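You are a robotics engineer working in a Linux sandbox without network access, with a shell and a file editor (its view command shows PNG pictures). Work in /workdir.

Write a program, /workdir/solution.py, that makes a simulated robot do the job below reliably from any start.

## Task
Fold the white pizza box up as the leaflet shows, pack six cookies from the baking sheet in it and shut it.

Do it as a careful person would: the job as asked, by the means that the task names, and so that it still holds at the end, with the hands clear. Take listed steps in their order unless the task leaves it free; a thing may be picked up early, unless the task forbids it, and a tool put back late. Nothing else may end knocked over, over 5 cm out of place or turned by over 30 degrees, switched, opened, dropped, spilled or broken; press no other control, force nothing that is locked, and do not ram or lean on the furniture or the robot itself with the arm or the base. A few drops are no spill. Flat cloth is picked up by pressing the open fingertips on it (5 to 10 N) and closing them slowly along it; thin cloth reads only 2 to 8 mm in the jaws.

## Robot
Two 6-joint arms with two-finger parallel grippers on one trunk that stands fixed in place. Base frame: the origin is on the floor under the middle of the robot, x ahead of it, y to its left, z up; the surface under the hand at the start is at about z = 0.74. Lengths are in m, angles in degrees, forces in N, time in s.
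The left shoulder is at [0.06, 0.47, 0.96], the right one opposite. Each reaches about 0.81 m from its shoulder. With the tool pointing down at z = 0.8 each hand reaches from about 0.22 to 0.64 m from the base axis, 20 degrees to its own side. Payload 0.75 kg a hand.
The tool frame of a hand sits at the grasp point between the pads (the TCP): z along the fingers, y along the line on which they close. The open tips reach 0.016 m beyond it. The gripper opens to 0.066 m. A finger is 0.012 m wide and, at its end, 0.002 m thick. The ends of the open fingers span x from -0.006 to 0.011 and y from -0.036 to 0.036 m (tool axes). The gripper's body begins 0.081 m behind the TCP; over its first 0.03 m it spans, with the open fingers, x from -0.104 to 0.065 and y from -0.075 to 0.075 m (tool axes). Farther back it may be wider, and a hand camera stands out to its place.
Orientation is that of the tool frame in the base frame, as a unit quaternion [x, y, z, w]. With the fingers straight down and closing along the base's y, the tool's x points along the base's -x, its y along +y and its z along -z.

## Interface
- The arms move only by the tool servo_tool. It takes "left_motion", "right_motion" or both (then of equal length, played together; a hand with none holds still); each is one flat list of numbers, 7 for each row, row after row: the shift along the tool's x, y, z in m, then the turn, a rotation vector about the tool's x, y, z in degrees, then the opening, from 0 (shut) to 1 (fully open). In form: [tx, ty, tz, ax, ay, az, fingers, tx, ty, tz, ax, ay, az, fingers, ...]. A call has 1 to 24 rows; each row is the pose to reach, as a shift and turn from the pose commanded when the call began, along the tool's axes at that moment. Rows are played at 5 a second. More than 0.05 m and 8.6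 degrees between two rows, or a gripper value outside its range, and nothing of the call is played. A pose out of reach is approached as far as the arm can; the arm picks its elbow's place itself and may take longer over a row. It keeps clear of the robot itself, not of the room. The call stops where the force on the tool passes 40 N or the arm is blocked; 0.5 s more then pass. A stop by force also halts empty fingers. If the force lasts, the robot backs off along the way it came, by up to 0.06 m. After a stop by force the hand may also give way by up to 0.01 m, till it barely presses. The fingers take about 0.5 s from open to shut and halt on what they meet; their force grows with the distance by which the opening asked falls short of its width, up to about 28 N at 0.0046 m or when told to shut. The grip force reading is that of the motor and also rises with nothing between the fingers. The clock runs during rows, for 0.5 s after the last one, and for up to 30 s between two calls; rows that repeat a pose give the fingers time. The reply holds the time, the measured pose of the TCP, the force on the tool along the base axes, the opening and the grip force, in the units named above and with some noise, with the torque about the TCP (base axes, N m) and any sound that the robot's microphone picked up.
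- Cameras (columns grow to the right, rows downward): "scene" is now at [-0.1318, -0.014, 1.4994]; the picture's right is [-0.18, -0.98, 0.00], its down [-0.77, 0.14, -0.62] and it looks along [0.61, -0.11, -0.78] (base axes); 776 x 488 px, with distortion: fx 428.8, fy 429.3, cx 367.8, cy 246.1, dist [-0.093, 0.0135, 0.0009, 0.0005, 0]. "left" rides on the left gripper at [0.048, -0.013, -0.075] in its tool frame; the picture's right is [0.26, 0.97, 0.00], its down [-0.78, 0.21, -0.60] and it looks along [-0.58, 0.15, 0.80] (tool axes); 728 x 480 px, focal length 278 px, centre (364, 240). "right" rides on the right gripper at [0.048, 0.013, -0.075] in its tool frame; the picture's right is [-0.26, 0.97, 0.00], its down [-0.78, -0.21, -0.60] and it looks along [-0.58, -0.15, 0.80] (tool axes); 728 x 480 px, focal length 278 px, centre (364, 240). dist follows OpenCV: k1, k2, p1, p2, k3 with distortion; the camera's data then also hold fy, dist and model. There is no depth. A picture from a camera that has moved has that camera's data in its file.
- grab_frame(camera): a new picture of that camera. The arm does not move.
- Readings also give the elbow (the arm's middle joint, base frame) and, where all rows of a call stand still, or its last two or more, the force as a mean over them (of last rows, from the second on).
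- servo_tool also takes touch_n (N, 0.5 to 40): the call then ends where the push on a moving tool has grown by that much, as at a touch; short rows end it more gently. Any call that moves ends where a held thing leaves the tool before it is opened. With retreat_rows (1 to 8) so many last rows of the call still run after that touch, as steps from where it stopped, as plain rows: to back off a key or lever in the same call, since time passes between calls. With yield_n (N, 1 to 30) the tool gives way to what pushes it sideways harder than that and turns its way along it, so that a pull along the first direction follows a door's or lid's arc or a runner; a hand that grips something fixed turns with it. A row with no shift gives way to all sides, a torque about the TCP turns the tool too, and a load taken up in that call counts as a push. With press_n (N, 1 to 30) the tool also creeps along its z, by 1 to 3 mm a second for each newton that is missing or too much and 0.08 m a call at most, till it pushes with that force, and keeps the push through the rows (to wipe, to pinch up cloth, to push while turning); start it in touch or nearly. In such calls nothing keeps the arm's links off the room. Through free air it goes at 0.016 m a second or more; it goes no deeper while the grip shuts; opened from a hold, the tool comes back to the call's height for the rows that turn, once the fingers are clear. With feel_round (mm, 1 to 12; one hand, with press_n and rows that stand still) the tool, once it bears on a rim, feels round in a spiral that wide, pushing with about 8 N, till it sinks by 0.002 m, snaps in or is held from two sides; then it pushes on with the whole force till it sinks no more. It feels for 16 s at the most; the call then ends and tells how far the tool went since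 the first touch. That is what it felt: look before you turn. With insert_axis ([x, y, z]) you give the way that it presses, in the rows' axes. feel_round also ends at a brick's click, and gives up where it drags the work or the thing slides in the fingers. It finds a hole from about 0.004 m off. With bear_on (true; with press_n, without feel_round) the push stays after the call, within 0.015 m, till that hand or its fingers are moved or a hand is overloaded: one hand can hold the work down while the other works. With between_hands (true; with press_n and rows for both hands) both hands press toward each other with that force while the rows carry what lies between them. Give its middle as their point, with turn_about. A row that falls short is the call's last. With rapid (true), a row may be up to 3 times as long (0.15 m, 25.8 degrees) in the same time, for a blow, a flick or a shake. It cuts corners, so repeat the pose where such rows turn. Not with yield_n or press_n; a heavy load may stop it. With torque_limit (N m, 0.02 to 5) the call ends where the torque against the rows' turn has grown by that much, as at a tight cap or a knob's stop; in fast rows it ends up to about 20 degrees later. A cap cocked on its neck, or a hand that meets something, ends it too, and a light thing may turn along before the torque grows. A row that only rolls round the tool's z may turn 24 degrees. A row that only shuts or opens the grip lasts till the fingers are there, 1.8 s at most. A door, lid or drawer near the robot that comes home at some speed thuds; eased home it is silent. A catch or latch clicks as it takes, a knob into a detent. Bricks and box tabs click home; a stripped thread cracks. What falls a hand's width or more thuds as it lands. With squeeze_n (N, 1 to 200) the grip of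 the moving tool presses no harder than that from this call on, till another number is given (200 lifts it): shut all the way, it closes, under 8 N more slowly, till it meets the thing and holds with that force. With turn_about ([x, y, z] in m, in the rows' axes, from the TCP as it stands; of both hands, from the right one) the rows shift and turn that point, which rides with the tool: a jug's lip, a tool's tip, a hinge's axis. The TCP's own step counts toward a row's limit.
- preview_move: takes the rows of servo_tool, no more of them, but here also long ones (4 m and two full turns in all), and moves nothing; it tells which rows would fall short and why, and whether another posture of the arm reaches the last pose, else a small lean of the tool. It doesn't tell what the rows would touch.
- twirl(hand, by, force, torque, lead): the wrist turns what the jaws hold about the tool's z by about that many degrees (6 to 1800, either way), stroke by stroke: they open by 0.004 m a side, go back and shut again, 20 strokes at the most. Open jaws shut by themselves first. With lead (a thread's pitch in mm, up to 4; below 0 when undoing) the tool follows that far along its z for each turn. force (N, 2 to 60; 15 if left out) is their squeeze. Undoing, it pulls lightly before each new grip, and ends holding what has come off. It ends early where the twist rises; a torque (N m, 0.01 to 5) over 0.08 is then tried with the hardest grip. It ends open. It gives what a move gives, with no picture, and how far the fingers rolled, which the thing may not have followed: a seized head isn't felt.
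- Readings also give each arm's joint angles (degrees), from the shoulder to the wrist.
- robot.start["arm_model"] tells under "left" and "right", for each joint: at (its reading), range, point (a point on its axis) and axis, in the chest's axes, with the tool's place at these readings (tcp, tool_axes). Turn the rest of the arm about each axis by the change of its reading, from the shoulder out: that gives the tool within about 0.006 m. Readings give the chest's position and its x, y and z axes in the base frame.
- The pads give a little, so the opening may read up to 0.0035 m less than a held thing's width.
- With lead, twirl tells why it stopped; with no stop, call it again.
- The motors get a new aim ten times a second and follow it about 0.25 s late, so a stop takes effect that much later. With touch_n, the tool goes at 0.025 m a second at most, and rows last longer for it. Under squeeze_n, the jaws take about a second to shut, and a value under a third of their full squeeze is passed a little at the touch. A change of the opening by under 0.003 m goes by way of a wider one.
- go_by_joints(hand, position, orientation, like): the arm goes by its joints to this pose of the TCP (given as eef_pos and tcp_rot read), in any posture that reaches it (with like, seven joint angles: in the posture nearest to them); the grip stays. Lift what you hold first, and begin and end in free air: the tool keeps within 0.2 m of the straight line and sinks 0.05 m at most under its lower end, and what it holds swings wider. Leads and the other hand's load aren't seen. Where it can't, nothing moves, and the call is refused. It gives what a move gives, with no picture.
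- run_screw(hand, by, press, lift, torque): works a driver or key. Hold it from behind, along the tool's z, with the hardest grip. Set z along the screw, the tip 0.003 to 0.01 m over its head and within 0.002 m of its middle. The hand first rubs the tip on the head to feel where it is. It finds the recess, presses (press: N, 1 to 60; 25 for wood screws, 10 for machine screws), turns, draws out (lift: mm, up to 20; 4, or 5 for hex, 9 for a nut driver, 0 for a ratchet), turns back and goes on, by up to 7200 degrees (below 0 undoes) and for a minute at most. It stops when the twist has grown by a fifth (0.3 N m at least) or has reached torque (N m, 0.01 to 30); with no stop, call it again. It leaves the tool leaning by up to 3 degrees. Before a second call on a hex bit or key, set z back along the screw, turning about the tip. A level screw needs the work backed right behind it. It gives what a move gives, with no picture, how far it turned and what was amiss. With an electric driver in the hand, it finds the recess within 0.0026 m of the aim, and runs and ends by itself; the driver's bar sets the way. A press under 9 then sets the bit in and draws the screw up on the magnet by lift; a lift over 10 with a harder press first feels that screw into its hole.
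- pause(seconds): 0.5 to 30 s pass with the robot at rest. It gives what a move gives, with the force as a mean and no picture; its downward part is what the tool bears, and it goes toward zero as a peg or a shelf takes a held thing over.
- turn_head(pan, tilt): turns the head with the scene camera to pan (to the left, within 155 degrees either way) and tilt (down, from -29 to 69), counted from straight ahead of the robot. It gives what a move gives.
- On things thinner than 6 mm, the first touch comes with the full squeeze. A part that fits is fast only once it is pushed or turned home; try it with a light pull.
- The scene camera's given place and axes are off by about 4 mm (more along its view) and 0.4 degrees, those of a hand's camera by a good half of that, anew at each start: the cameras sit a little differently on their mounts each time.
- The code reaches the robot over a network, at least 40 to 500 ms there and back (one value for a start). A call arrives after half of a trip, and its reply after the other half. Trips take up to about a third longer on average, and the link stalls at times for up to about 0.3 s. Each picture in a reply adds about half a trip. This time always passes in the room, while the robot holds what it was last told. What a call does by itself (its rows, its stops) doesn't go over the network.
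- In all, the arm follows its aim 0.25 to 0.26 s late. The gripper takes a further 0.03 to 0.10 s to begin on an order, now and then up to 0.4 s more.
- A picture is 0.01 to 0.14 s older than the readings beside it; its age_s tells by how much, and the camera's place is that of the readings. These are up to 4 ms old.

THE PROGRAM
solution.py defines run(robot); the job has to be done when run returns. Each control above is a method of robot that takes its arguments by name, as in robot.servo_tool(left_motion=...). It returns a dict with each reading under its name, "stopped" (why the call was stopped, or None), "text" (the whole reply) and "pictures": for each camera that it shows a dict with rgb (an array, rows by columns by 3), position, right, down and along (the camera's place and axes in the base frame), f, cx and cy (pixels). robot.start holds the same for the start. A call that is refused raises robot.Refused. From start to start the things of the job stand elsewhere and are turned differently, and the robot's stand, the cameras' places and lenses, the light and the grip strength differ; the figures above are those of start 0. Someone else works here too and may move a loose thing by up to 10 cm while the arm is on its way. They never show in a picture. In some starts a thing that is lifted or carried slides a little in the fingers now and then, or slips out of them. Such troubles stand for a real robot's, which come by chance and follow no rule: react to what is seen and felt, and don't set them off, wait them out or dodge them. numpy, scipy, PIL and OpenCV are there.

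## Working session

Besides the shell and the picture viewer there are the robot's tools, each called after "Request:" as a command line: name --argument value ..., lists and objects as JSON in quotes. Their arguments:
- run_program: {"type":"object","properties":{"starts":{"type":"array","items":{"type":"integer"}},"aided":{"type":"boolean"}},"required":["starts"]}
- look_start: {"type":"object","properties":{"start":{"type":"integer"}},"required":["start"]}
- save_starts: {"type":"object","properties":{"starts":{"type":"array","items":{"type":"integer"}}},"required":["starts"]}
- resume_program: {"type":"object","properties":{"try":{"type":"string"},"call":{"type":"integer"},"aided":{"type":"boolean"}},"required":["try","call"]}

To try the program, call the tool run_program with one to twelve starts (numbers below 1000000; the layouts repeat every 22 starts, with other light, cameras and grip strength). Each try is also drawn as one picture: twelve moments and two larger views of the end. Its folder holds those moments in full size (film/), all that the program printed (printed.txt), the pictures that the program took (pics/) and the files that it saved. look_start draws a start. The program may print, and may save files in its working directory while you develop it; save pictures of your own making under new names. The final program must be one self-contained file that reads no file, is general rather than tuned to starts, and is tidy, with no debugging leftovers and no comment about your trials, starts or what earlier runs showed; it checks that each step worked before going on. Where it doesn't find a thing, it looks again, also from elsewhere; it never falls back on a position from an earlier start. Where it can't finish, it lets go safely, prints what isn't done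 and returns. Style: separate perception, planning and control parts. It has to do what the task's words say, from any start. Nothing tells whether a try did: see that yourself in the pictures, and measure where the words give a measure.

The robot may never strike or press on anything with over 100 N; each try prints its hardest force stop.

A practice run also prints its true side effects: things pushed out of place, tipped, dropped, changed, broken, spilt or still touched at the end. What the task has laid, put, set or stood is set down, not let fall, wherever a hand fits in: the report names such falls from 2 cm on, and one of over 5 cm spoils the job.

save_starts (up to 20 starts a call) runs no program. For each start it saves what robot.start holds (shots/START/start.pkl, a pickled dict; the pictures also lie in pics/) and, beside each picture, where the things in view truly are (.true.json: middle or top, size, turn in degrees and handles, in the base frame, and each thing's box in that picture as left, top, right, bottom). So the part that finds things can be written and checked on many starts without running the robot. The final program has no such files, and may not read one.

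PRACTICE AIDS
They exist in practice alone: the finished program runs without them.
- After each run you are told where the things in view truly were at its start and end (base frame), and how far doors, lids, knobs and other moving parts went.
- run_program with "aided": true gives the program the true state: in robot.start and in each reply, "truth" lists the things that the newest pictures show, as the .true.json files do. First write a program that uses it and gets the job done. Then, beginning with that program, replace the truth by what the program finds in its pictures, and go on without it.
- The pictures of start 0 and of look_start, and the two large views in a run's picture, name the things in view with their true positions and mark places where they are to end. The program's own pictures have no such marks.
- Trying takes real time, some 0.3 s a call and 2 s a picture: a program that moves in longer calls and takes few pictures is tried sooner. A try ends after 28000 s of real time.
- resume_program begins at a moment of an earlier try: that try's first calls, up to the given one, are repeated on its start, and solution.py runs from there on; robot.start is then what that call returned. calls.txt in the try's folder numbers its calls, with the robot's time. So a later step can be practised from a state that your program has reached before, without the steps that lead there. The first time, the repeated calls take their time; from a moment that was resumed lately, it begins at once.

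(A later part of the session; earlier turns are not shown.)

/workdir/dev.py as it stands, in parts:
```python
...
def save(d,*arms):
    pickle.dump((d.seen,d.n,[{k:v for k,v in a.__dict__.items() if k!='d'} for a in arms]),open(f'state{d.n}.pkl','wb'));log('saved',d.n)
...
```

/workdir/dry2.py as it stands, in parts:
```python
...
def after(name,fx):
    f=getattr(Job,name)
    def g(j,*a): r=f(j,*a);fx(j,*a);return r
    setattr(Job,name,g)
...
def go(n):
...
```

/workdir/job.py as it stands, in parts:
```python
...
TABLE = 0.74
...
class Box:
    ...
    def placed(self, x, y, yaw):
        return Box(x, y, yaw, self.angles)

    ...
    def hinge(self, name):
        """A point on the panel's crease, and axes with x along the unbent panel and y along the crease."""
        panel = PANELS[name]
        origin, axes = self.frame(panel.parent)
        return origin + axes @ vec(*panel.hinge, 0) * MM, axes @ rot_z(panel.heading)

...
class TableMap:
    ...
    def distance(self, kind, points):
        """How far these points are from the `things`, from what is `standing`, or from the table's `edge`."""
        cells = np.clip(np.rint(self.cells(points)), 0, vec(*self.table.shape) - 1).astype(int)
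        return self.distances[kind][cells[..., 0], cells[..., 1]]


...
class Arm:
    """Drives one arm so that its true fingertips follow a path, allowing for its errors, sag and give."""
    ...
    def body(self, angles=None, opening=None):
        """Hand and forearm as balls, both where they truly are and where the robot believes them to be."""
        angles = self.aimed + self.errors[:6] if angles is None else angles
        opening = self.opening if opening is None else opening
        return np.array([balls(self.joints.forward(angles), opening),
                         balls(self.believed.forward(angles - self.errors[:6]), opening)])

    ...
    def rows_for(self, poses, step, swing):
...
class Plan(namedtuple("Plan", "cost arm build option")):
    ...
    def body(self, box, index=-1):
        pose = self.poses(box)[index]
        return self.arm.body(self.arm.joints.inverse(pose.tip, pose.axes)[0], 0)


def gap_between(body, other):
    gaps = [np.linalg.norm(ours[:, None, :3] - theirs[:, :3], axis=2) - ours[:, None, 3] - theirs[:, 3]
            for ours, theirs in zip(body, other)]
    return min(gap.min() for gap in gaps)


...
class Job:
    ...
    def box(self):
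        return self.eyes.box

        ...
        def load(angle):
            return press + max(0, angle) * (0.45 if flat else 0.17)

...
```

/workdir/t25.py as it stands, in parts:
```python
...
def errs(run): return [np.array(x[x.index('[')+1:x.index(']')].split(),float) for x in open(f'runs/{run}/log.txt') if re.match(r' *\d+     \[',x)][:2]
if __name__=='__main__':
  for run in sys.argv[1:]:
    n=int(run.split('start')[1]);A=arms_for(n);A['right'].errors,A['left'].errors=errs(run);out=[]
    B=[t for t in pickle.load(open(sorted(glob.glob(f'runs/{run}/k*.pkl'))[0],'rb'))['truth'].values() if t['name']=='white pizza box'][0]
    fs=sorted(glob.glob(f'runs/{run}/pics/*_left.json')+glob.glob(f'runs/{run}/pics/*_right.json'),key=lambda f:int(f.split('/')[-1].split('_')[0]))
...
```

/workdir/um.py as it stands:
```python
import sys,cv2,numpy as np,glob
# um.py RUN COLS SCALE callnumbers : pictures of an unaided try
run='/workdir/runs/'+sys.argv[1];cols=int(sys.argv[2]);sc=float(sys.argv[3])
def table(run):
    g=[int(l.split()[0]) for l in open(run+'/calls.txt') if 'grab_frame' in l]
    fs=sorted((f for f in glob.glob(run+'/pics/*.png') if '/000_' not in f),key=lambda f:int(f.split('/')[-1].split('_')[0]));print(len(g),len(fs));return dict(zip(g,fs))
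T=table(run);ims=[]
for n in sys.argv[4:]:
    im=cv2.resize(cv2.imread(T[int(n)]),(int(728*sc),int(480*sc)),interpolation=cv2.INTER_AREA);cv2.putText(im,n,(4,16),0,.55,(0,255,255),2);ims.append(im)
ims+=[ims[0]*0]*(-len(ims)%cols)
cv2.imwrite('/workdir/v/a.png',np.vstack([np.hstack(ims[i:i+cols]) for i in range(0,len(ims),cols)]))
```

View /workdir/v/a.png

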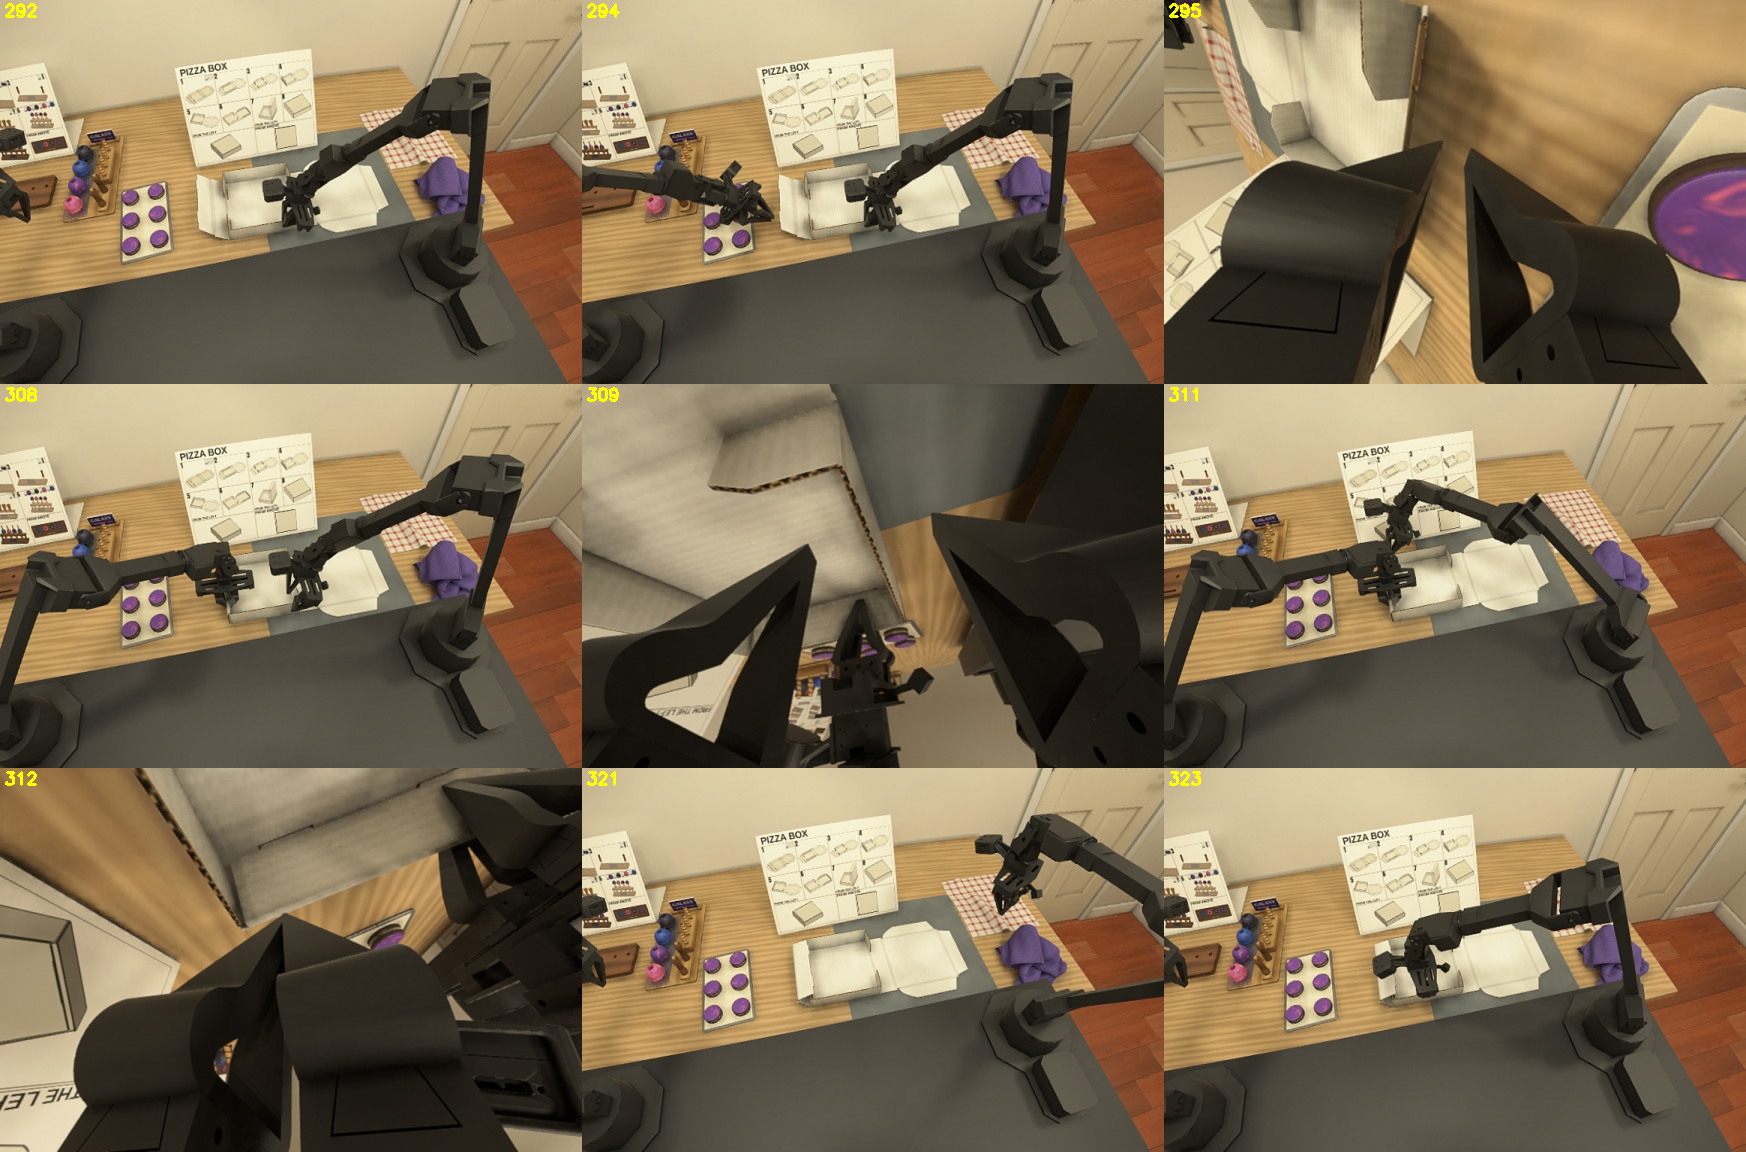

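```bash
cd /workdir && cat > uz.py <<'EOF'
import sys,cv2,numpy as np,glob
# uz.py RUN COLS x0,y0,x1,y1 callnumbers|fNN : like um.py, scene pictures cropped
run='/workdir/runs/'+sys.argv[1];cols=int(sys.argv[2]);x0,y0,x1,y1=map(int,sys.argv[3].split(','))
g=[int(l.split()[0]) for l in open(run+'/calls.txt') if 'grab_frame' in l]
fs=sorted((f for f in glob.glob(run+'/pics/*.png') if '/000_' not in f),key=lambda f:int(f.split('/')[-1].split('_')[0]));T=dict(zip(g[::-1],fs[::-1]));ims=[]
W=1600//cols;H=W*2//3
for n in sys.argv[4:]:
    f=glob.glob(f'{run}/film/{n[1:]}_*')[0] if n[0]=='f' else T[int(n)];im=cv2.imread(f)
    if n[0]=='f': im=cv2.resize(im,(776,488))
    if 'scene' in f or n[0]=='f': im=im[y0:y1,x0:x1]
    im=cv2.resize(im,(W,H),interpolation=cv2.INTER_CUBIC if im.shape[1]<W else cv2.INTER_AREA);cv2.putText(im,n,(4,16),0,.55,(0,255,255),2);ims.append(im)
ims+=[ims[0]*0]*(-len(ims)%cols)
cv2.imwrite('/workdir/v/a.png',np.vstack([np.hstack(ims[i:i+cols]) for i in range(0,len(ims),cols)]))
EOF
ls runs/069_start331/film runs/069_start333/film | tr '\n' ' '; python3 uz.py 069_start333 4 170,110,500,330 323 337 341 342 351 372 373 391; cp v/a.png v/b.png; python3 uz.py 069_start331 4 170,110,500,330 340 342 343 365; python3 -c "
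import cv2,numpy as np;cv2.imwrite('v/a.png',np.vstack([cv2.imread('v/a.png'),cv2.imread('v/b.png')]))"; cat devrun.py; sed -n '/    def push/,/    def travel/p' src/c_control.py
```

```text
runs/069_start331/film: 00_0s.png 01_138s.png 02_344s.png 03_466s.png 04_569s.png 05_655s.png 06_731s.png 07_788s.png 08_844s.png 09_893s.png 10_951s.png 11_1002s.png  runs/069_start333/film: 00_0s.png 01_89s.png 02_257s.png 03_328s.png 04_438s.png 05_545s.png 06_609s.png 07_675s.png 08_737s.png 09_767s.png 10_815s.png 11_854s.png import sys,os,re,time,pickle,traceback,glob;sys.path.insert(0,'/workdir')
import numpy as np,cv2
import job
from job import *
SH={'rs':'right side','ls':'left side','rfe':'right front ear','lfe':'left front ear','rbe':'right back ear','lbe':'left back ear','fw':'front','wt':'rim','iw':'inner','bw':'back','l':'lid','rlw':'right wing','llw':'left wing','lf':'flap'}
SN={v:k for k,v in SH.items()}
RESCUE=False
S=type('S',(),dict(limit=2800,rolls=0,n=0,clock=0,now={},cookies=[],film=False,job=None,rec=None,depth=0))
def log(*a):
    with open('log.txt','a') as f: f.write(f'{S.clock:4.0f} '+' '.join(map(str,a))+'\n')
def f1(v,d=0): return '['+' '.join(f'{x:.{d}f}' for x in v)+']'
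_call=Link.call
def call(s,control,**k):
    if S.clock>S.limit: raise TimeoutError('dev abort')
    S.n+=1;r=_call(s,control,**k);S.clock=r.get('clock',S.clock)
    if control=='grab_frame':
        for t in r.get('truth') or []:
            n=t['name'].replace('white pizza box','').strip();n=''.join(w[0] for w in n.split()) if 'pizza' in t['name'] else n
            S.now[n or 'b']=t
        c=[np.array(t['centre']) for t in r.get('truth') or [] if t['name']=='cookie']
        if c: S.cookies=c
        p=r['pictures'][k['camera']];cv2.imwrite(f'p{S.n:04d}{k["camera"][0]}.jpg',p['rgb'][...,::-1],[1,92])
    snd=[l for l in r['text'].split('\n') if re.search('click|thud|sound|crack',l)]
    if snd: log('SOUND',' '.join(snd)[:120])
    if r.get('stopped'): log('STOP',r['stopped'][:150])
    elif 'short' in r['text']: log('SHORT',[l for l in r['text'].split('\n') if 'short' in l][0][:150])
    return r
Link.call=call
def truth_box(box):
    ang={SH[k]:t['now'] for k,t in S.now.items() if k in SH and 'now' in t};b=box.bent(ang);t=S.now.get('b')
    if t: b=b.placed(t['centre'][0],t['centre'][1],t['yaw']%360)
    return b,ang,t
def state(box,names=()):
    b,ang,t=truth_box(box);o=f'({box.x*1e3:.0f},{box.y*1e3:.0f},{box.yaw:.0f})'
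    bad=False
    if t:
        e=[(box.x-b.x)*1e3,(box.y-b.y)*1e3,(box.yaw-b.yaw+180)%360-180];o+=f1(e)+(f't{t["tilt"]}' if t['tilt'] else '');bad=max(map(abs,e))>7
    for n in CREASES:
        d=box.angles[n]-ang[n] if n in ang else None
        if n in names or d is not None and abs(d)>4: o+=f' {SN[n]}={box.angles[n]:.0f}'+(f'/{ang[n]:.0f}' if n in ang else '')
        bad|=d is not None and abs(d)>(25 if n in('rim','inner') else 12)
    return o,bad
_track=job.track
def track(views,box,guesses=(),give=3.):
    S.rec=dict(n=S.n,poses=[(v.position,v.axes,v.slack) for v in views],box=(box.x,box.y,box.yaw,box.angles),guesses=guesses,give=give,truth=dict(S.now),white=S.job.eyes.white)
    pickle.dump(S.rec,open(f'k{S.n:04d}.pkl','wb'));S.seen=_track(views,box,guesses,give);return S.seen
job.track=track
_look=Eyes.look
def look(e,arm=None,guesses=(),give=3.):
    S.now={};S.inn='';names=[n for o in guesses for n in o[0]];err=None
    try: seen=_look(e,arm,guesses,give)
    except Setback as x: err=x;seen=S.seen
    o,bad=state(seen.box,names)
    log(f' look#{S.n}{arm.hand[0] if arm else ""} m{seen.match:.2f}',o,*(['BAD'] if bad else []),*([f'ERR {err}'] if err else []),'|',S.inn)
    if RESCUE and S.now and(bad or err):
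        e.box=truth_box(seen.box if not err else e.box)[0];return seen._replace(box=e.box)
    if err: raise err
    return seen
Eyes.look=look
def wrap(cls,name,before=None,after=None):
    f=getattr(cls,name)
    def g(s,*a,**k):
        if before: before(s,*a)
        r=f(s,*a,**k)
        if after: after(s,r,*a)
        return r
    setattr(cls,name,g)
def opt(o): return re.sub(r'np.float64|[\' ]','',str(tuple(round(x,3) if isinstance(x,float) else SN.get(x,x) if isinstance(x,str) else x for x in o)))
wrap(Job,'persist',lambda j,what,*a:log('##',what))
wrap(Job,'approach',lambda j,p,*a:log(' plan',getattr(p.build,'__name__','lean').replace('_poses',''),p.arm.hand[0],opt(p.option),f'c{p.cost:.0f}'))
def inn(c,angles,view):
    p,ax=c.arm.camera_pose(angles,c.arm.errors);tip=-c.arm.mount[0]@c.arm.mount[1]
    S.inn=f1((view.position-p+(view.axes-ax)@tip)*1e3)+f1(turn_of(view.axes@ax.T),1)
    if S.job.box.angles['left side']<1 and not c.taps: log(' sight',c.arm.hand[0],S.inn,f1(c.arm.errors[[0,1,2,3,4,5,12,13]],1))
wrap(Calibration,'sight',inn)
wrap(Calibration,'tap',lambda c,h:log(' tap',c.arm.hand[0],f'{(c.arm.true_pose().tip[2]-h)*1e3:.1f}',f1(c.arm.reading('force'))),lambda c,r,h:log('   ',f1(c.arm.errors,1)))
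wrap(Eyes,'find_blank',None,lambda e,r:log(' blank',r,*([state(e.box)[0],len(e.cookies),len(e.strangers)] if r else [])))
wrap(Arm,'shut',None,lambda a,r,*x:log(f'  shut {a.hand[0]} {r*1e3:.1f}'))
def near(c): return f1(min((c-t-UP*.008 for t in S.cookies),key=np.linalg.norm)*1e3) if S.cookies else ''
wrap(Eyes,'cookies_near',None,lambda e,r,v,top,span:log('  near',len(r),*([f1((r[0]-top)*1e3),'err',near(r[0])] if r else [])))
wrap(Eyes,'count_cookies',None,lambda e,r,v:log('  count',len(e.cookies),[f1(e.box.local(c)[:2]) for c in e.cookies if e.box.holds(c)]))
wrap(Job,'move_cookie',lambda j,t,top,p,s:log(' cookie',t.arm.hand[0],t.option,p.option,f'c{t.cost:.0f}/{p.cost:.0f}',f1(j.box.local(s)[:2])))
wrap(Job,'seat',None,lambda j,r,arm,l,*a:log(f'  seat rise {l.rise*1e3:.1f} F{arm.reading("force")[2]:.0f}'))
for n in('raise_lid','sweep_lid','tuck_lid','anchor','scoop_front','roll_front'): wrap(Job,n,lambda j,*a,n=n:log(' >',n))
_move=Arm.move
def move(a,poses,*x,**k):
    try: _move(a,poses,*x,**k)
    finally:
        if not poses: pass
        elif S.lever:
            l=S.lever;t=a.true_pose();u=t.axes[:,1]*l.sense;B,A=((t.tip+s*u*(a.width()/2+MM)-l.origin)@l.axes*1e3 for s in(-1,1));v=u@l.axes
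            S.now={};ex=''
            if 0:
                S.job.link.call('grab_frame',camera=a.hand);b,ang,_=truth_box(S.job.box);ex=f'#{S.n} a{ang.get(S.name,-9):.1f} d{((b.middle-S.job.box.middle)@l.axes)[0]*1e3:.0f}'
            log(f'    L w{a.width()*1e3:.1f} t{np.degrees(np.arcsin(v[2])):.1f} B{f1(B[::2],1)} A{f1(A[::2],1)} F{f1(a.reading("force")@l.axes)} g{a.reading("grip_force"):.0f}',ex)
        elif S.film:
            S.now={};S.job.link.call('grab_frame',camera='scene');n=S.n
            if S.film>1: S.job.link.call('grab_frame',camera='left')
            b,ang,t=truth_box(S.job.box)
            log(f'   #{n}',a.hand[0],f1(b.local(a.true_pose().tip)),'e',f1((b.local(a.true_pose().tip)-b.local(poses[-1].tip))),'F',f1(a.reading('force')@b.axes),f'w{a.width()*1e3:.0f}',f'({b.x*1e3:.0f},{b.y*1e3:.0f},{b.yaw:.0f})',' '.join(f'{SN[n]}={ang[n]:.0f}' for n in S.watch if n in ang))
Arm.move=move
S.lever=None
_stroke=Job.stroke
def stroke(j,arm,l,name):
    S.lever=l if l.angle<3 else None;S.name=name
    try: _stroke(j,arm,l,name)
    finally: S.lever=None
Job.stroke=stroke
def film(n,*w): S.film=n;S.watch=w
LID='back','lid','flap','left wing','right wing'
wrap(Job,'sweep_lid',lambda j:film(1,*LID));wrap(Job,'tuck_lid',lambda j,f:film(2,*LID));wrap(Job,'stand_clear',lambda j:film(0));wrap(Job,'park',lambda j,a:film(0))
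wrap(Job,'pinch',None,lambda j,r,*a:film(2,'front','rim','inner','left side','right side','right front ear','left front ear') if any(f.name=='roll_front' for f in traceback.extract_stack()) else 0)
def rolls(j):
    S.rolls+=1
    if S.rolls>3: raise TimeoutError('dev abort: rolls')
wrap(Job,'roll_front',rolls,lambda j,r:film(0))
wrap(Job,'__init__',None,lambda j,r,*a:setattr(S,'job',j))
def say(s): log('!!',s);print(s)
job.print=say
def run(robot):
    m=re.search(r'start(\d+)',os.getcwd());S.start=int(m.group(1)) if m else None
    if S.start is None:
        d={int(f.split('/')[-2]):np.abs(np.array(pickle.load(open(f,'rb'))['right_eef_pos'])-robot.start['right_eef_pos']).sum() for f in glob.glob('/workdir/shots/*/start.pkl')};S.start=min(d,key=d.get)
    log(os.getcwd(),S.start)
    for t in robot.start.get('truth') or []:
        if t['name']=='white pizza box': S.now['b']=t
    exec(open('/workdir/variant.py').read(),globals())
    t0=time.process_time()
    try: job.run(robot)
    except Exception: log(traceback.format_exc());print(traceback.format_exc()[-600:])
    log('end cpu',round(time.process_time()-t0),'calls',S.n)
    def push(self, poses, **options):
        """Move through poses in which the card may slide out from between the fingers."""
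        for _ in range(3):
            with contextlib.suppress(Slipped):
                return self.move(poses, **options)
            poses = poses[-1:]

    def descend(self, poses, **options):
        """Push through these poses without ever rising, and again while the hand stays above the last."""
        for _ in range(4):
            top = self.aim().tip[2]
            with contextlib.suppress(Slipped):
                self.move([shifted(pose, UP * min(0, top - pose.tip[2])) for pose in poses], **options)
                if self.true_pose().tip[2] < poses[-1].tip[2] + 2.5 * MM:
                    return
            poses = poses[-1:]

    def overhead(self, tip, axes, height, near):
        """A point at this height over the tip, drawn in toward the shoulder if it is out of reach."""
        outward = unit(vec(*(tip - self.joints.shoulder)[:2], 0))
        for back in np.arange(0, 0.12, 0.01):
            point = vec(*tip[:2], max(tip[2], height)) - outward * back
            angles, miss = self.joints.inverse(point, axes, near)
            if miss < 1e-4 and angles[2] > min(22, near[2] - 1):
                break
        return point, angles

    def travel(self, pose, height, hold=1):
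```

View /workdir/v/a.png

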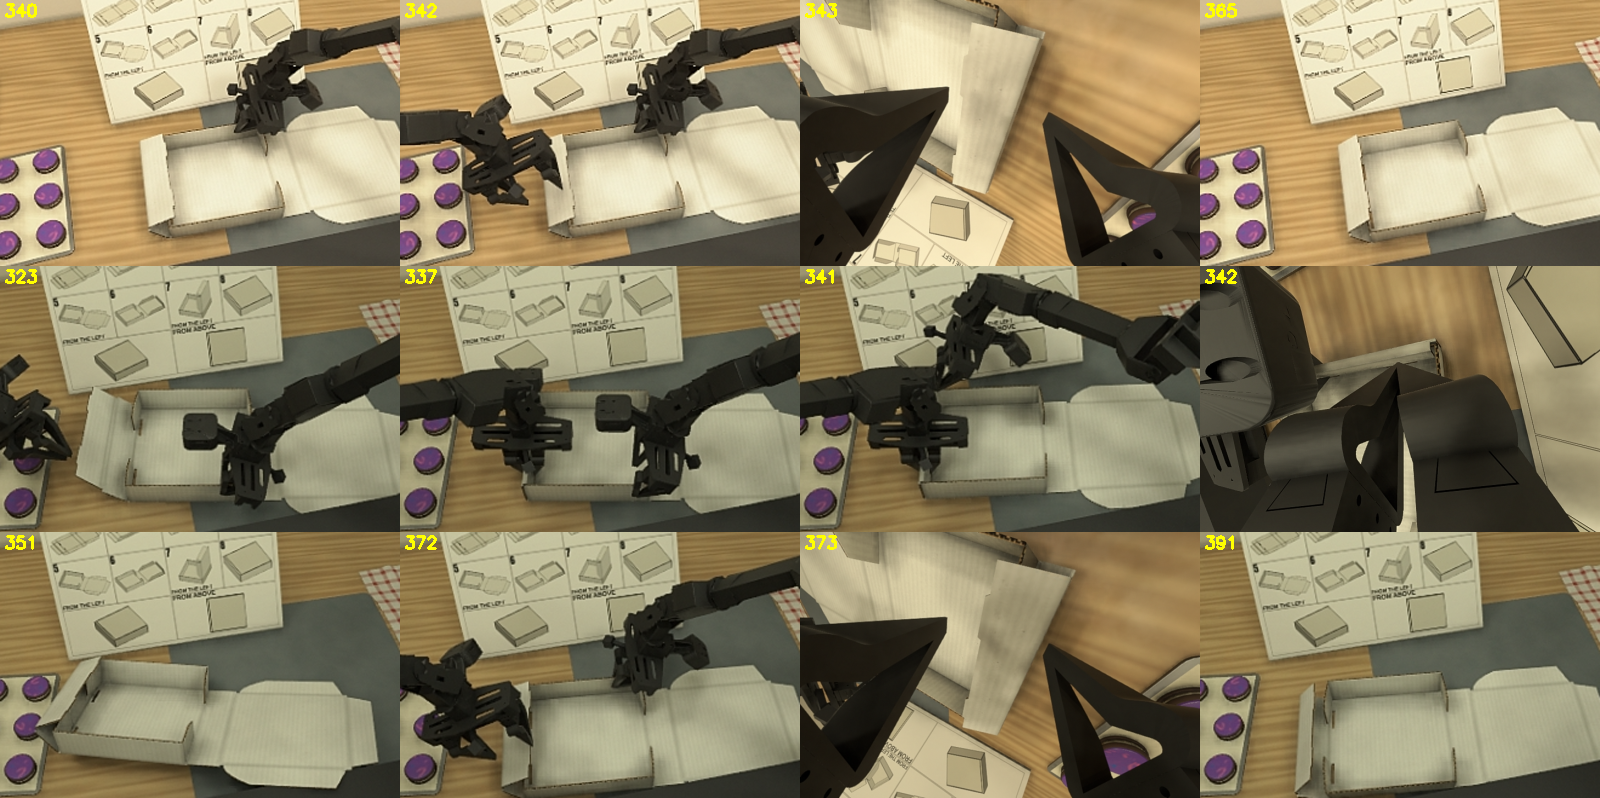

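```bash
cd /workdir && for d in runs/066_start* runs/065_start*; do echo -n "${d#runs/} "; grep -m1 "plan roll" $d/log.txt | cut -d'(' -f2 | tr '\n' ' '; grep -B1 -A3 -m1 "plan lock" $d/log.txt | grep -E "look|plan" | sed -E 's/ +[0-9]+ +look#[0-9]+r m[0-9.]+ (\([^)]*\)\[[^]]*\]).*/\1/; s/ +[0-9]+ +plan lock r//' | tr '\n' ' '; echo; done; sed -n '/    def travel/,$p' src/c_control.py | head -120; sed -n '/    def body/,/    def outline/p' src/c_control.py; cat variant.py
```

```text
066_start22 0,0.05,1,0) c1 (344,-153,180)[1 -4 0]  (-0.08,20,25,1) c1 (344,-152,180)[0 -3 0] 
066_start24 0,0.05,1,0) c1 (341,-143,181)[-6 -2 -0]  (-0.08,20,25,1) c1 (342,-142,181)[-5 -1 -0] 
066_start25 0,0.05,1,0) c1 (357,-56,167)[-4 1 0]  (-0.08,30,15,1) c1 (357,-56,167)[-5 2 0] 
066_start26 0,0.05,1,0) c1 (389,-117,179)[2 -2 -0]  (-0.08,30,15,1) c1 (397,-111,181)[2 -1 -0] 
066_start28 0,0.05,1,0) c1 (342,-152,181)[1 1 1]  (-0.08,20,25,1) c1 (342,-151,181)[1 2 1] 
066_start29 0,0.05,1,0) c1 (366,-124,170)[-9 11 1]  (-0.08,20,25,1) c2 (367,-125,170)[-8 10 1] 
066_start30 0,0.05,1,0) c4 (312,-171,175)[-7 4 0]  (-0.08,20,25,1) c1 (313,-171,175)[-6 4 0] 
066_start32 0,0.05,1,0) c1 (338,-152,181)[-3 3 1]  (-0.08,20,25,1) c1 (338,-152,181)[-3 3 1] 
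066_start34 0,0.05,1,0) c1 (356,-145,181)[2 3 0]  (-0.08,20,25,1) c1 (356,-144,181)[2 4 0] 
066_start36 0,0.05,1,0) c1 (343,-148,180)[2 6 -1]  (-0.08,20,25,1) c1 (343,-148,180)[2 7 -1] 
066_start37 0,0.05,1,0) c1 (334,-156,181)[-1 -2 -0]  (-0.08,20,25,1) c1 (335,-156,181)[-0 -1 -0] 
066_start38 0,0.05,1,0) c1 (366,-72,178)[3 -3 1]  (-0.08,30,15,1) c1 (365,-71,178)[2 -2 1] 
065_start23 0,0.05,1,0) c1 (364,-94,174)[2 -6 0]  (-0.08,30,15,1) c1 (366,-96,174)[3 -6 -0] 
065_start27 0,0.05,1,0) c1 (331,-150,182)[-1 -4 -0]  (-0.08,20,25,1) c1 (331,-150,182)[-1 -4 -0] 
065_start29 0,0.05,1,0) c1 (364,-119,170)[-8 9 1]  (-0.08,20,25,-1) c3 (365,-119,170)[-7 10 1] 
065_start30 0,0.05,1,0) c1 
065_start31 0,0.05,1,-30) c10 (386,-198,150)[0 0 0]  (-0.08,20,25,1) c1 (387,-198,150)[1 1 0] 
065_start33 0,0.05,1,-15) c6 (385,-168,170)[2 -2 1]  (-0.08,20,25,1) c1 (387,-167,169)[3 -1 0] 
065_start35 0,0.05,1,0) c1 (351,-151,180)[3 -7 -0]  (-0.08,20,25,1) c1 (352,-150,180)[3 -5 -0] 
065_start41 0,0.05,1,0) c1 (379,-129,180)[4 -3 -0]  (-0.08,30,15,1) c1 (380,-129,180)[4 -2 -0] 
    def travel(self, pose, height, hold=1):
        """Rise to `height`, swing over by the joints, and come down to the pose."""
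        here = self.aim()
        start, first = self.overhead(here.tip, here.axes, height, self.aimed + self.errors[:6])
        end, last = self.overhead(pose.tip, pose.axes, height, self.joints.inverse(pose.tip, pose.axes)[0])
        way = [Pose(start, here.axes)] if start[2] > here.tip[2] + 2 * MM else []
        count = int(np.abs(last - first).max() / 25) + 1
        for share in np.arange(1, count + 1) / count:
            angles = first + (last - first) * share
            tip, axes = self.joints.forward(angles)[:2]
            level = start[2] + (end[2] - start[2]) * share
            way.append(Pose(self.overhead(tip, axes, level, angles)[0], axes, pose.opening))
        self.move(way + [pose], step=0.04, swing=8, hold=hold)

    def shut(self, squeeze=200, opening=0.0):
        """Close the jaws, wait until they stand still, and give their width."""
        self.push([self.aim()._replace(opening=opening)], hold=3, squeeze_n=squeeze)
        for _ in range(5):
            before = self.width()
            if before < 4 * MM:
                break
            self.link.wait(0.5)
            if before - self.width() < 0.6 * MM:
                break
        return self.width()

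    def let_go(self, opening, distance):
        here = self.aim()._replace(opening=min(OPEN, max(opening, self.width() + 0.012)))
        self.push([here, here, backed(here, distance)], hold=0)

    def lift(self, shift):
        """Stop pressing, and then move away by this much."""
        here = self.aim()._replace(press=0)
        self.move([shifted(here, UP * 3 * MM), shifted(here, shift)], hold=0)

    def withdraw(self):
        """From wherever the hand is: stop pressing, open, and back away by the first way that works."""
        here = self.aim()._replace(press=0)
        opening = min(OPEN, self.width() + 0.02)
        for ways in ([shifted(here, UP * 4 * MM)], [shifted(here, UP * 4 * MM, opening=opening)],
                     [backed(here, 0.05), shifted(here, UP * 0.05), backed(here, 0.025)]):
            for way in ways:
                try:
                    self.move([way], hold=2)
                    break
                except Setback:
                    continue

    def body(self, angles=None, opening=None):
        """Hand and forearm as balls, both where they truly are and where the robot believes them to be."""
        angles = self.aimed + self.errors[:6] if angles is None else angles
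        opening = self.opening if opening is None else opening
        return np.array([balls(self.joints.forward(angles), opening),
                         balls(self.believed.forward(angles - self.errors[:6]), opening)])

    def outline(self):
```

```bash
cd /workdir && python3 uz.py 069_start333 2 200,90,440,290 337 341; cp v/a.png v/b.png; python3 uz.py 069_start331 2 220,110,460,310 308 311; python3 -c "
import cv2,numpy as np;cv2.imwrite('v/a.png',np.vstack([cv2.imread('v/a.png'),cv2.imread('v/b.png')]))"
```

```text
(no output)
```

View /workdir/v/a.png

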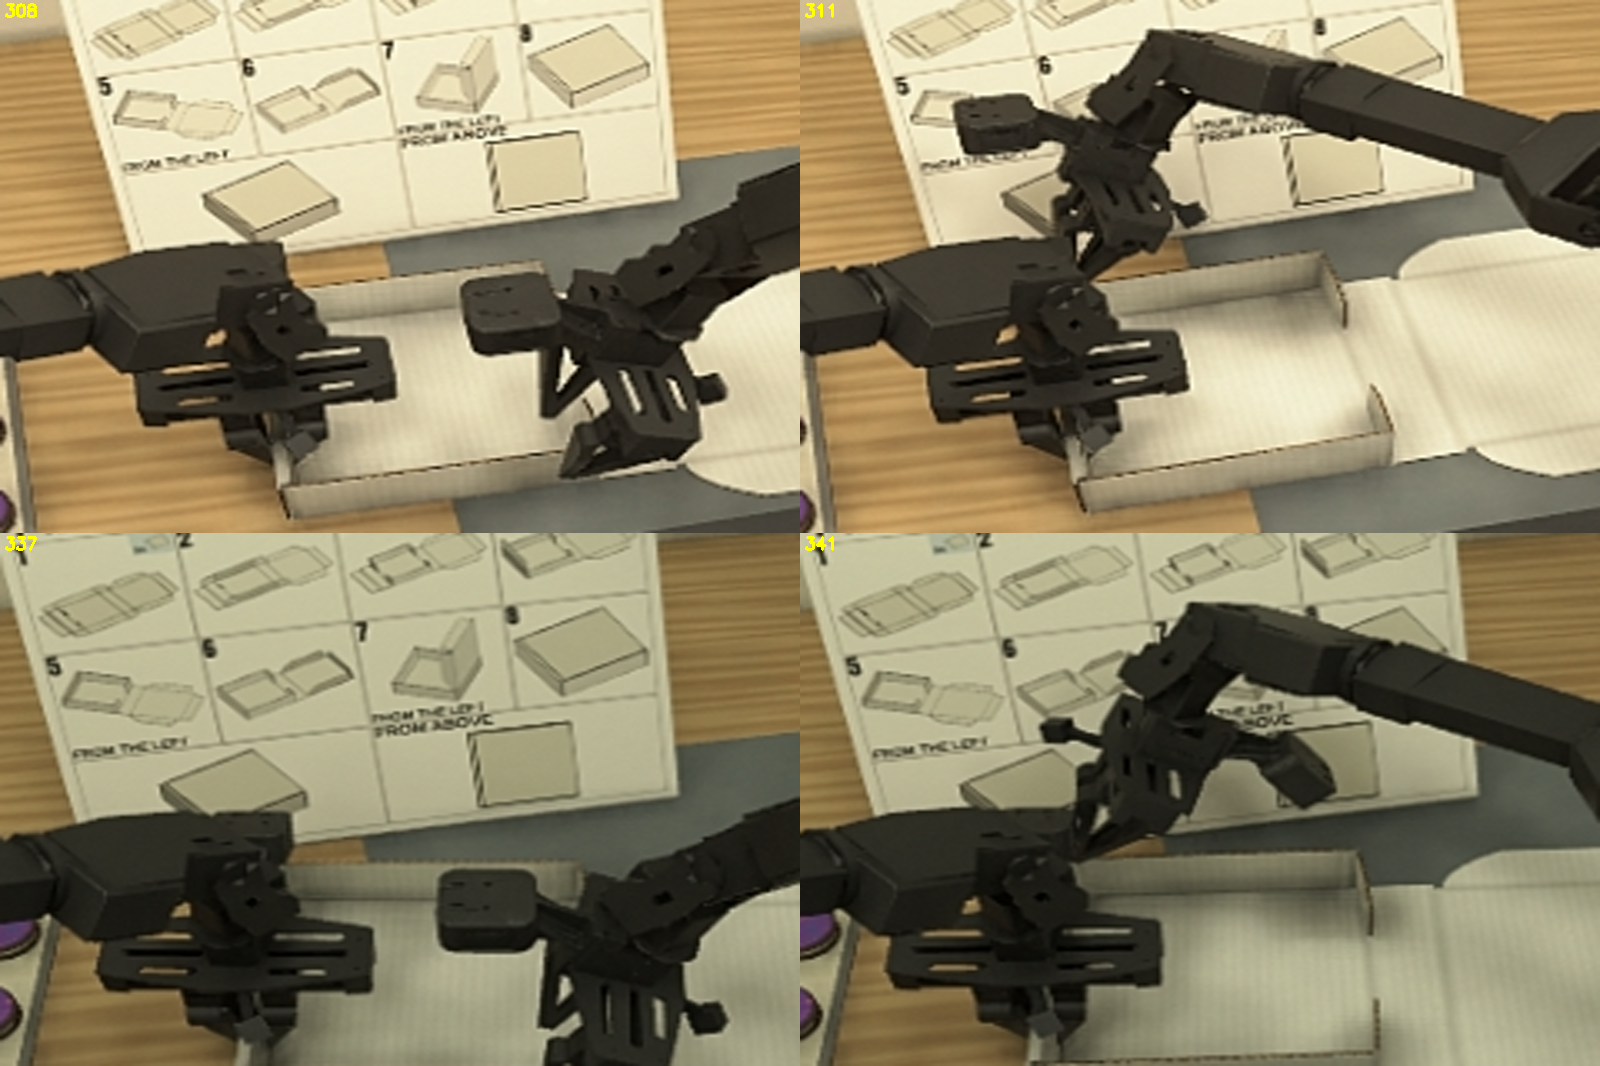

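```bash
cd /workdir && grep -n "^def balls" -B22 -A16 src/c_control.py; sed -n '/    def rows_for/,/    def push/p' src/c_control.py
```

```text
87-        waist = math.degrees(math.atan2(y, x))
88-        shoulder = math.degrees(math.atan2(math.hypot(x, y), z) - kink
89-                                - math.acos((upper ** 2 + span ** 2 - fore ** 2) / (2 * upper * span)))
90-        elbow = math.degrees(kink + math.pi - math.acos((upper ** 2 + fore ** 2 - span ** 2) / (2 * upper * fore)))
91-        rest = (rot_z(waist) @ rot_y(shoulder + elbow)).T @ axes
92-        wrist = [math.atan2(rest[1, 2], rest[0, 2]), math.acos(min(1, rest[2, 2])), math.atan2(rest[2, 1], -rest[2, 0])]
93-        angles = vec(waist, shoulder, elbow, *map(math.degrees, wrist)) * self.signs
94-        if near is not None:
95-            angles[3::2] += 360 * np.round((near[3::2] - angles[3::2]) / 360)
96-        allowed = np.minimum(np.maximum(angles, self.limits[:, 0]), self.limits[:, 1])
97-        return allowed, abs(wanted - span) + math.radians(np.abs(allowed - angles).max())
98-
99-
100-# Balls (x, y, z, radius) that cover the shut hand, from the fingertips. The first eight are the fingers'.
101-HAND_BALLS = MM * np.array(
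102-    [(0, s * y, -z, r) for s in (1, -1) for y, z, r in ((1, 6, 5), (4, 20, 9), (9, 40, 15), (11, 65, 21))]
103-    + [(0, y, -112, 24) for y in (-55, -20, 20, 55)]
104-    + [(45, 0, -98, 24), (40, 0, -125, 25), (-45, 0, -128, 31), (-76, 0, -128, 31)]
105-    + [(0, 0, -165, 40), (0, 0, -216, 45)])
106-BLOCK_END = 15      # the ball at the end of the hand's back block, whose corners stand out of it
107-
108-
109:def balls(chain, opening):
110-    hand = HAND_BALLS.copy()
111-    hand[:8, 1] += np.sign(hand[:8, 1]) * opening / 2
112-    hand[:, :3] = chain.tip + hand[:, :3] @ chain.axes.T
113-    return np.r_[hand, np.c_[np.linspace(chain.points[3], chain.points[2], 6), np.full(6, 0.042)]]
114-
115-
116-class Arm:
117-    """Drives one arm so that its true fingertips follow a path, allowing for its errors, sag and give."""
118-
119-    GIVE = vec(0.9, 0.2, 0.2, 0.8, 0.37, 3.0)           # degrees a joint gives per N m
120-    SAG = vec(0, 1.04, 0.7, 3.2, 2.56, 0)               # degrees per kg m of the arm's own weight
121-    LAG = vec(0.1, 0.11, 0.23, 0.14, 0.22, 0.16)        # degrees a joint trails by friction
122-    LAG_BY_LOAD = vec(0, 0.62, 0.18, 0, 0, 0)
123-
124-    def __init__(self, link, hand):
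125-        self.link, self.hand = link, hand
    def rows_for(self, poses, step, swing):
        here, grip = self.aim(), vec(self.opening, self.press, self.lever)
        angles, drift, offsets, rows = self.aimed, self.drift, self.errors[:6], []
        for pose in poses:
            goal = vec(*(old if new is None else new for old, new in zip(grip, pose[2:])))
            twist = turn_of(here.axes.T @ pose.axes)
            count = int(max(math.dist(here.tip, pose.tip) / step, np.linalg.norm(twist) / swing)) + 1
            for share in np.arange(1, count + 1) / count:
                true, miss = self.joints.inverse(here.tip + (pose.tip - here.tip) * share,
                                                 here.axes @ turn(twist * share), angles + offsets)
                if miss > 2 * MM:
                    raise Setback(f"the {self.hand} arm cannot reach")
                opening, press, lever = goal if share == 1 else grip + (goal - grip) * share
                drift, angles = np.clip(drift + (true - offsets - angles) / 0.15, -1, 1), true - offsets
                if press > 3:
                    drift[1] = 1
                rows.append(Row(*self.command_for(angles, drift, press, lever), opening, angles, drift, press, lever))
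            here, grip = pose, goal
        return self.playable(rows)

    def playable(self, rows):
        """Split rows that are too long, and merge steps of the jaws too small to be made directly."""
        (tip, axes), out = self.commanded, []
        for row in rows:
            twist = turn_of(axes.T @ row.axes)
            count = int(max(math.dist(tip, row.tip) / 0.045, np.linalg.norm(twist) / 8.3)) + 1
            out += [row._replace(tip=tip + (row.tip - tip) * share, axes=axes @ turn(twist * share))
                    for share in np.arange(1, count + 1) / count]
            tip, axes = row[:2]
        opening, least = self.opening, 3.2 * MM
        for i, row in enumerate(out):
            last = out[-1].opening
            wanted = last if all(abs(later.opening - last) < least for later in out[i:]) else row.opening
            opening = wanted if abs(wanted - opening) >= least else opening
            out[i] = row._replace(opening=opening)
        return out

    def move(self, poses, step=0.03, swing=7, hold=1, **options):
        """Go through these poses in rows of at most `step` and `swing`, then stand for `hold` rows."""
        rows = self.rows_for(poses, step, swing)
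        rows += rows[-1:] * hold
        self.parked = False
        for first in range(0, len(rows), 24):
            part = rows[first:first + 24]
            tip, axes = self.commanded
            motion = [float(value) for row in part
                      for value in (*(row.tip - row.axes @ TIP - tip + axes @ TIP) @ axes, *turn_of(axes.T @ row.axes),
                                    np.clip(row.opening / OPEN, 0, 1))]
            reply = self.link.call("servo_tool", **{self.hand + "_motion": motion}, **options)
            self.commanded = part[-1][:2]
            self.opening, self.aimed, self.drift, self.press, self.lever = part[-1][2:]
            if reply["stopped"]:
                self.recover()
                raise (Slipped if "left the tool" in reply["stopped"] else Stopped)(reply["stopped"])
            if "short" in reply["text"]:
                self.press = 0.0
                self.settle()
                raise Stopped(f"the {self.hand} arm fell short")
        if self.press == 0:
            self.settle()

    def recover(self):
        """A stop ends the push of both arms; the other one takes up its push again."""
        presses = [(arm, arm.press) for arm in self.link.arms if arm is not self and arm.press]
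        for arm in self.link.arms:
            arm.press = 0.0
            arm.settle()
        for arm, press in presses:
            with contextlib.suppress(Setback):
                arm.move([arm.aim()._replace(press=press)])

    def reach(self, pose, slack=1.2 * MM, **options):
        """Move to a pose, and once more if the hand came to rest beside it."""
        self.move([pose], **options)
        if math.dist(self.true_pose().tip, pose.tip) > slack:
            self.move([pose], **options)

    def push(self, poses, **options):
```

```bash
cd /workdir && grep -h -A1 " tap " runs/066_start*/log.txt | grep "^ *[0-9]* *\[" | sed 's/.*\[//; s/\]//' | python3 -c "
import sys,numpy as np
a=np.loadtxt(sys.stdin);np.save('errs.npy',a);print(a.shape,a.mean(0).round(1),a.std(0).round(1))"
cat > dry3.py <<'EOF'
# dry run with random arm errors and box drift; reports close passes
from dry2 import *
import dry2
R=[None];J=[None];G={}
m0=Arm.move
def move(a,poses,step=.03,swing=7,hold=1,**k):
    j=J[0];r=a.rows_for(poses,step,swing);o=j.left if a is j.right else j.right;ob=o.body()
    f=inspect.currentframe().f_back;ch=[]
    while f and len(ch)<3:
        if f.f_code.co_filename.endswith('job.py'): ch.append(f.f_code.co_name)
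        f=f.f_back
        ch=[c for c in ch if c not in('travel','push','reach','descend','act','persist','make_way_for')]
    key=a.hand[0]+':'+'<'.join(ch[:2])
    for x in r:
        b=a.body(x.angles+a.errors[:6],x.opening);g=gap_between(b[:1],ob[:1])*1e3
        if g<6: G[key]=min(G.get(key,99),g)
        if j.eyes.table.distances:
            t=b[0];h=t[:,2]-TABLE;g=(j.eyes.table.distance("standing",t)+.3*h-t[:,3])[h<.3].min(initial=1)*1e3+10
            if g<-8: G['S'+key]=min(G.get('S'+key,99),g)
    m0(a,poses,step,swing,hold)
Arm.move=move
i0=Job.__init__
def init(j,rb):
    i0(j,rb);J[0]=j
    for a in j.arms: a.errors[:6]=R[0].normal(size=6)*np.load('/workdir/errs.npy').std(0)[:6]
Job.__init__=init
def jolt(j,s,yaw,d=(0,0),dy=0):
    n=R[0].normal(size=3);j.eyes.box=j.box.placed(j.box.x+n[0]*s+d[0],j.box.y+n[1]*s+d[1],j.box.yaw+n[2]*yaw+dy)
a1=Job.arrange
def arrange(j,c):
    b=j.box;a1(j,c)
    if j.box is not b: jolt(j,.003,1)
Job.arrange=arrange
def creep(j,n):
    o,ax=j.box.hinge(n);k=R[0].exponential()
    if 'wing' in n: jolt(j,.001,.3,dy=k*(-1.5 if 'left' in n else 1.5))
    else: jolt(j,.001,.5,-ax[:2,0]*.004*k)
after('lever_up',creep);after('scoop_front',lambda j:jolt(j,.007,3));after('squeeze_front',lambda j,p:jolt(j,.003,1))
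if __name__=='__main__':
    for n in sys.argv[1:]:
        R[0]=np.random.default_rng(int(n));G.clear();go(str(int(n)%22));print(n,'GAPS',' '.join(f'{k}={v:.0f}' for k,v in G.items()),flush=True)
EOF
time (seq 0 21 | OMP_NUM_THREADS=1 xargs -P 2 -n 1 python3 dry3.py > d3.txt 2>&1); grep GAPS d3.txt | sort -n; grep -v GAPS d3.txt | sort -n | awk '{s="";for(i=2;i<=NF;i++) if($i~/!|\[/) s=s" "$i" "; if(s) print $1,s}'
```

```text
(24, 14) [ 0.3  0.  -0.  -0.5  0.4 -0.4 -0.8 -0.   0.3  0.   0.   0.   1.8  2. ] [1.  0.6 1.2 2.7 1.5 2.3 2.  1.1 2.1 0.1 0.1 0.1 4.7 3.7]
0 GAPS 
1 GAPS 
2 GAPS 
3 GAPS 
4 GAPS 
5 GAPS 
6 GAPS 
7 GAPS 
8 GAPS 
9 GAPS 
10 GAPS 
11 GAPS 
12 GAPS 
13 GAPS 
14 GAPS 
15 GAPS 
16 GAPS 
17 GAPS 
18 GAPS 
19 GAPS 
20 GAPS 
21 GAPS 
2  crowd!9  crowd!9 
3  lockR!11 
4  crowd!18  cl20/35!0/17 
7  cl15/30!0/14 
8  rollL!10 
9  [ng 
10  cl10/20!0/12 
13  crowd!18  crowd!23  crowd!32  crowd!37 
15  cl5/20!0/13 
19  cl20/35!0/11 
20  cl20/35!0/17 
21  cl15/30!2/13 
real	3m44.407s
user	7m7.142s
sys	0m1.652s
```

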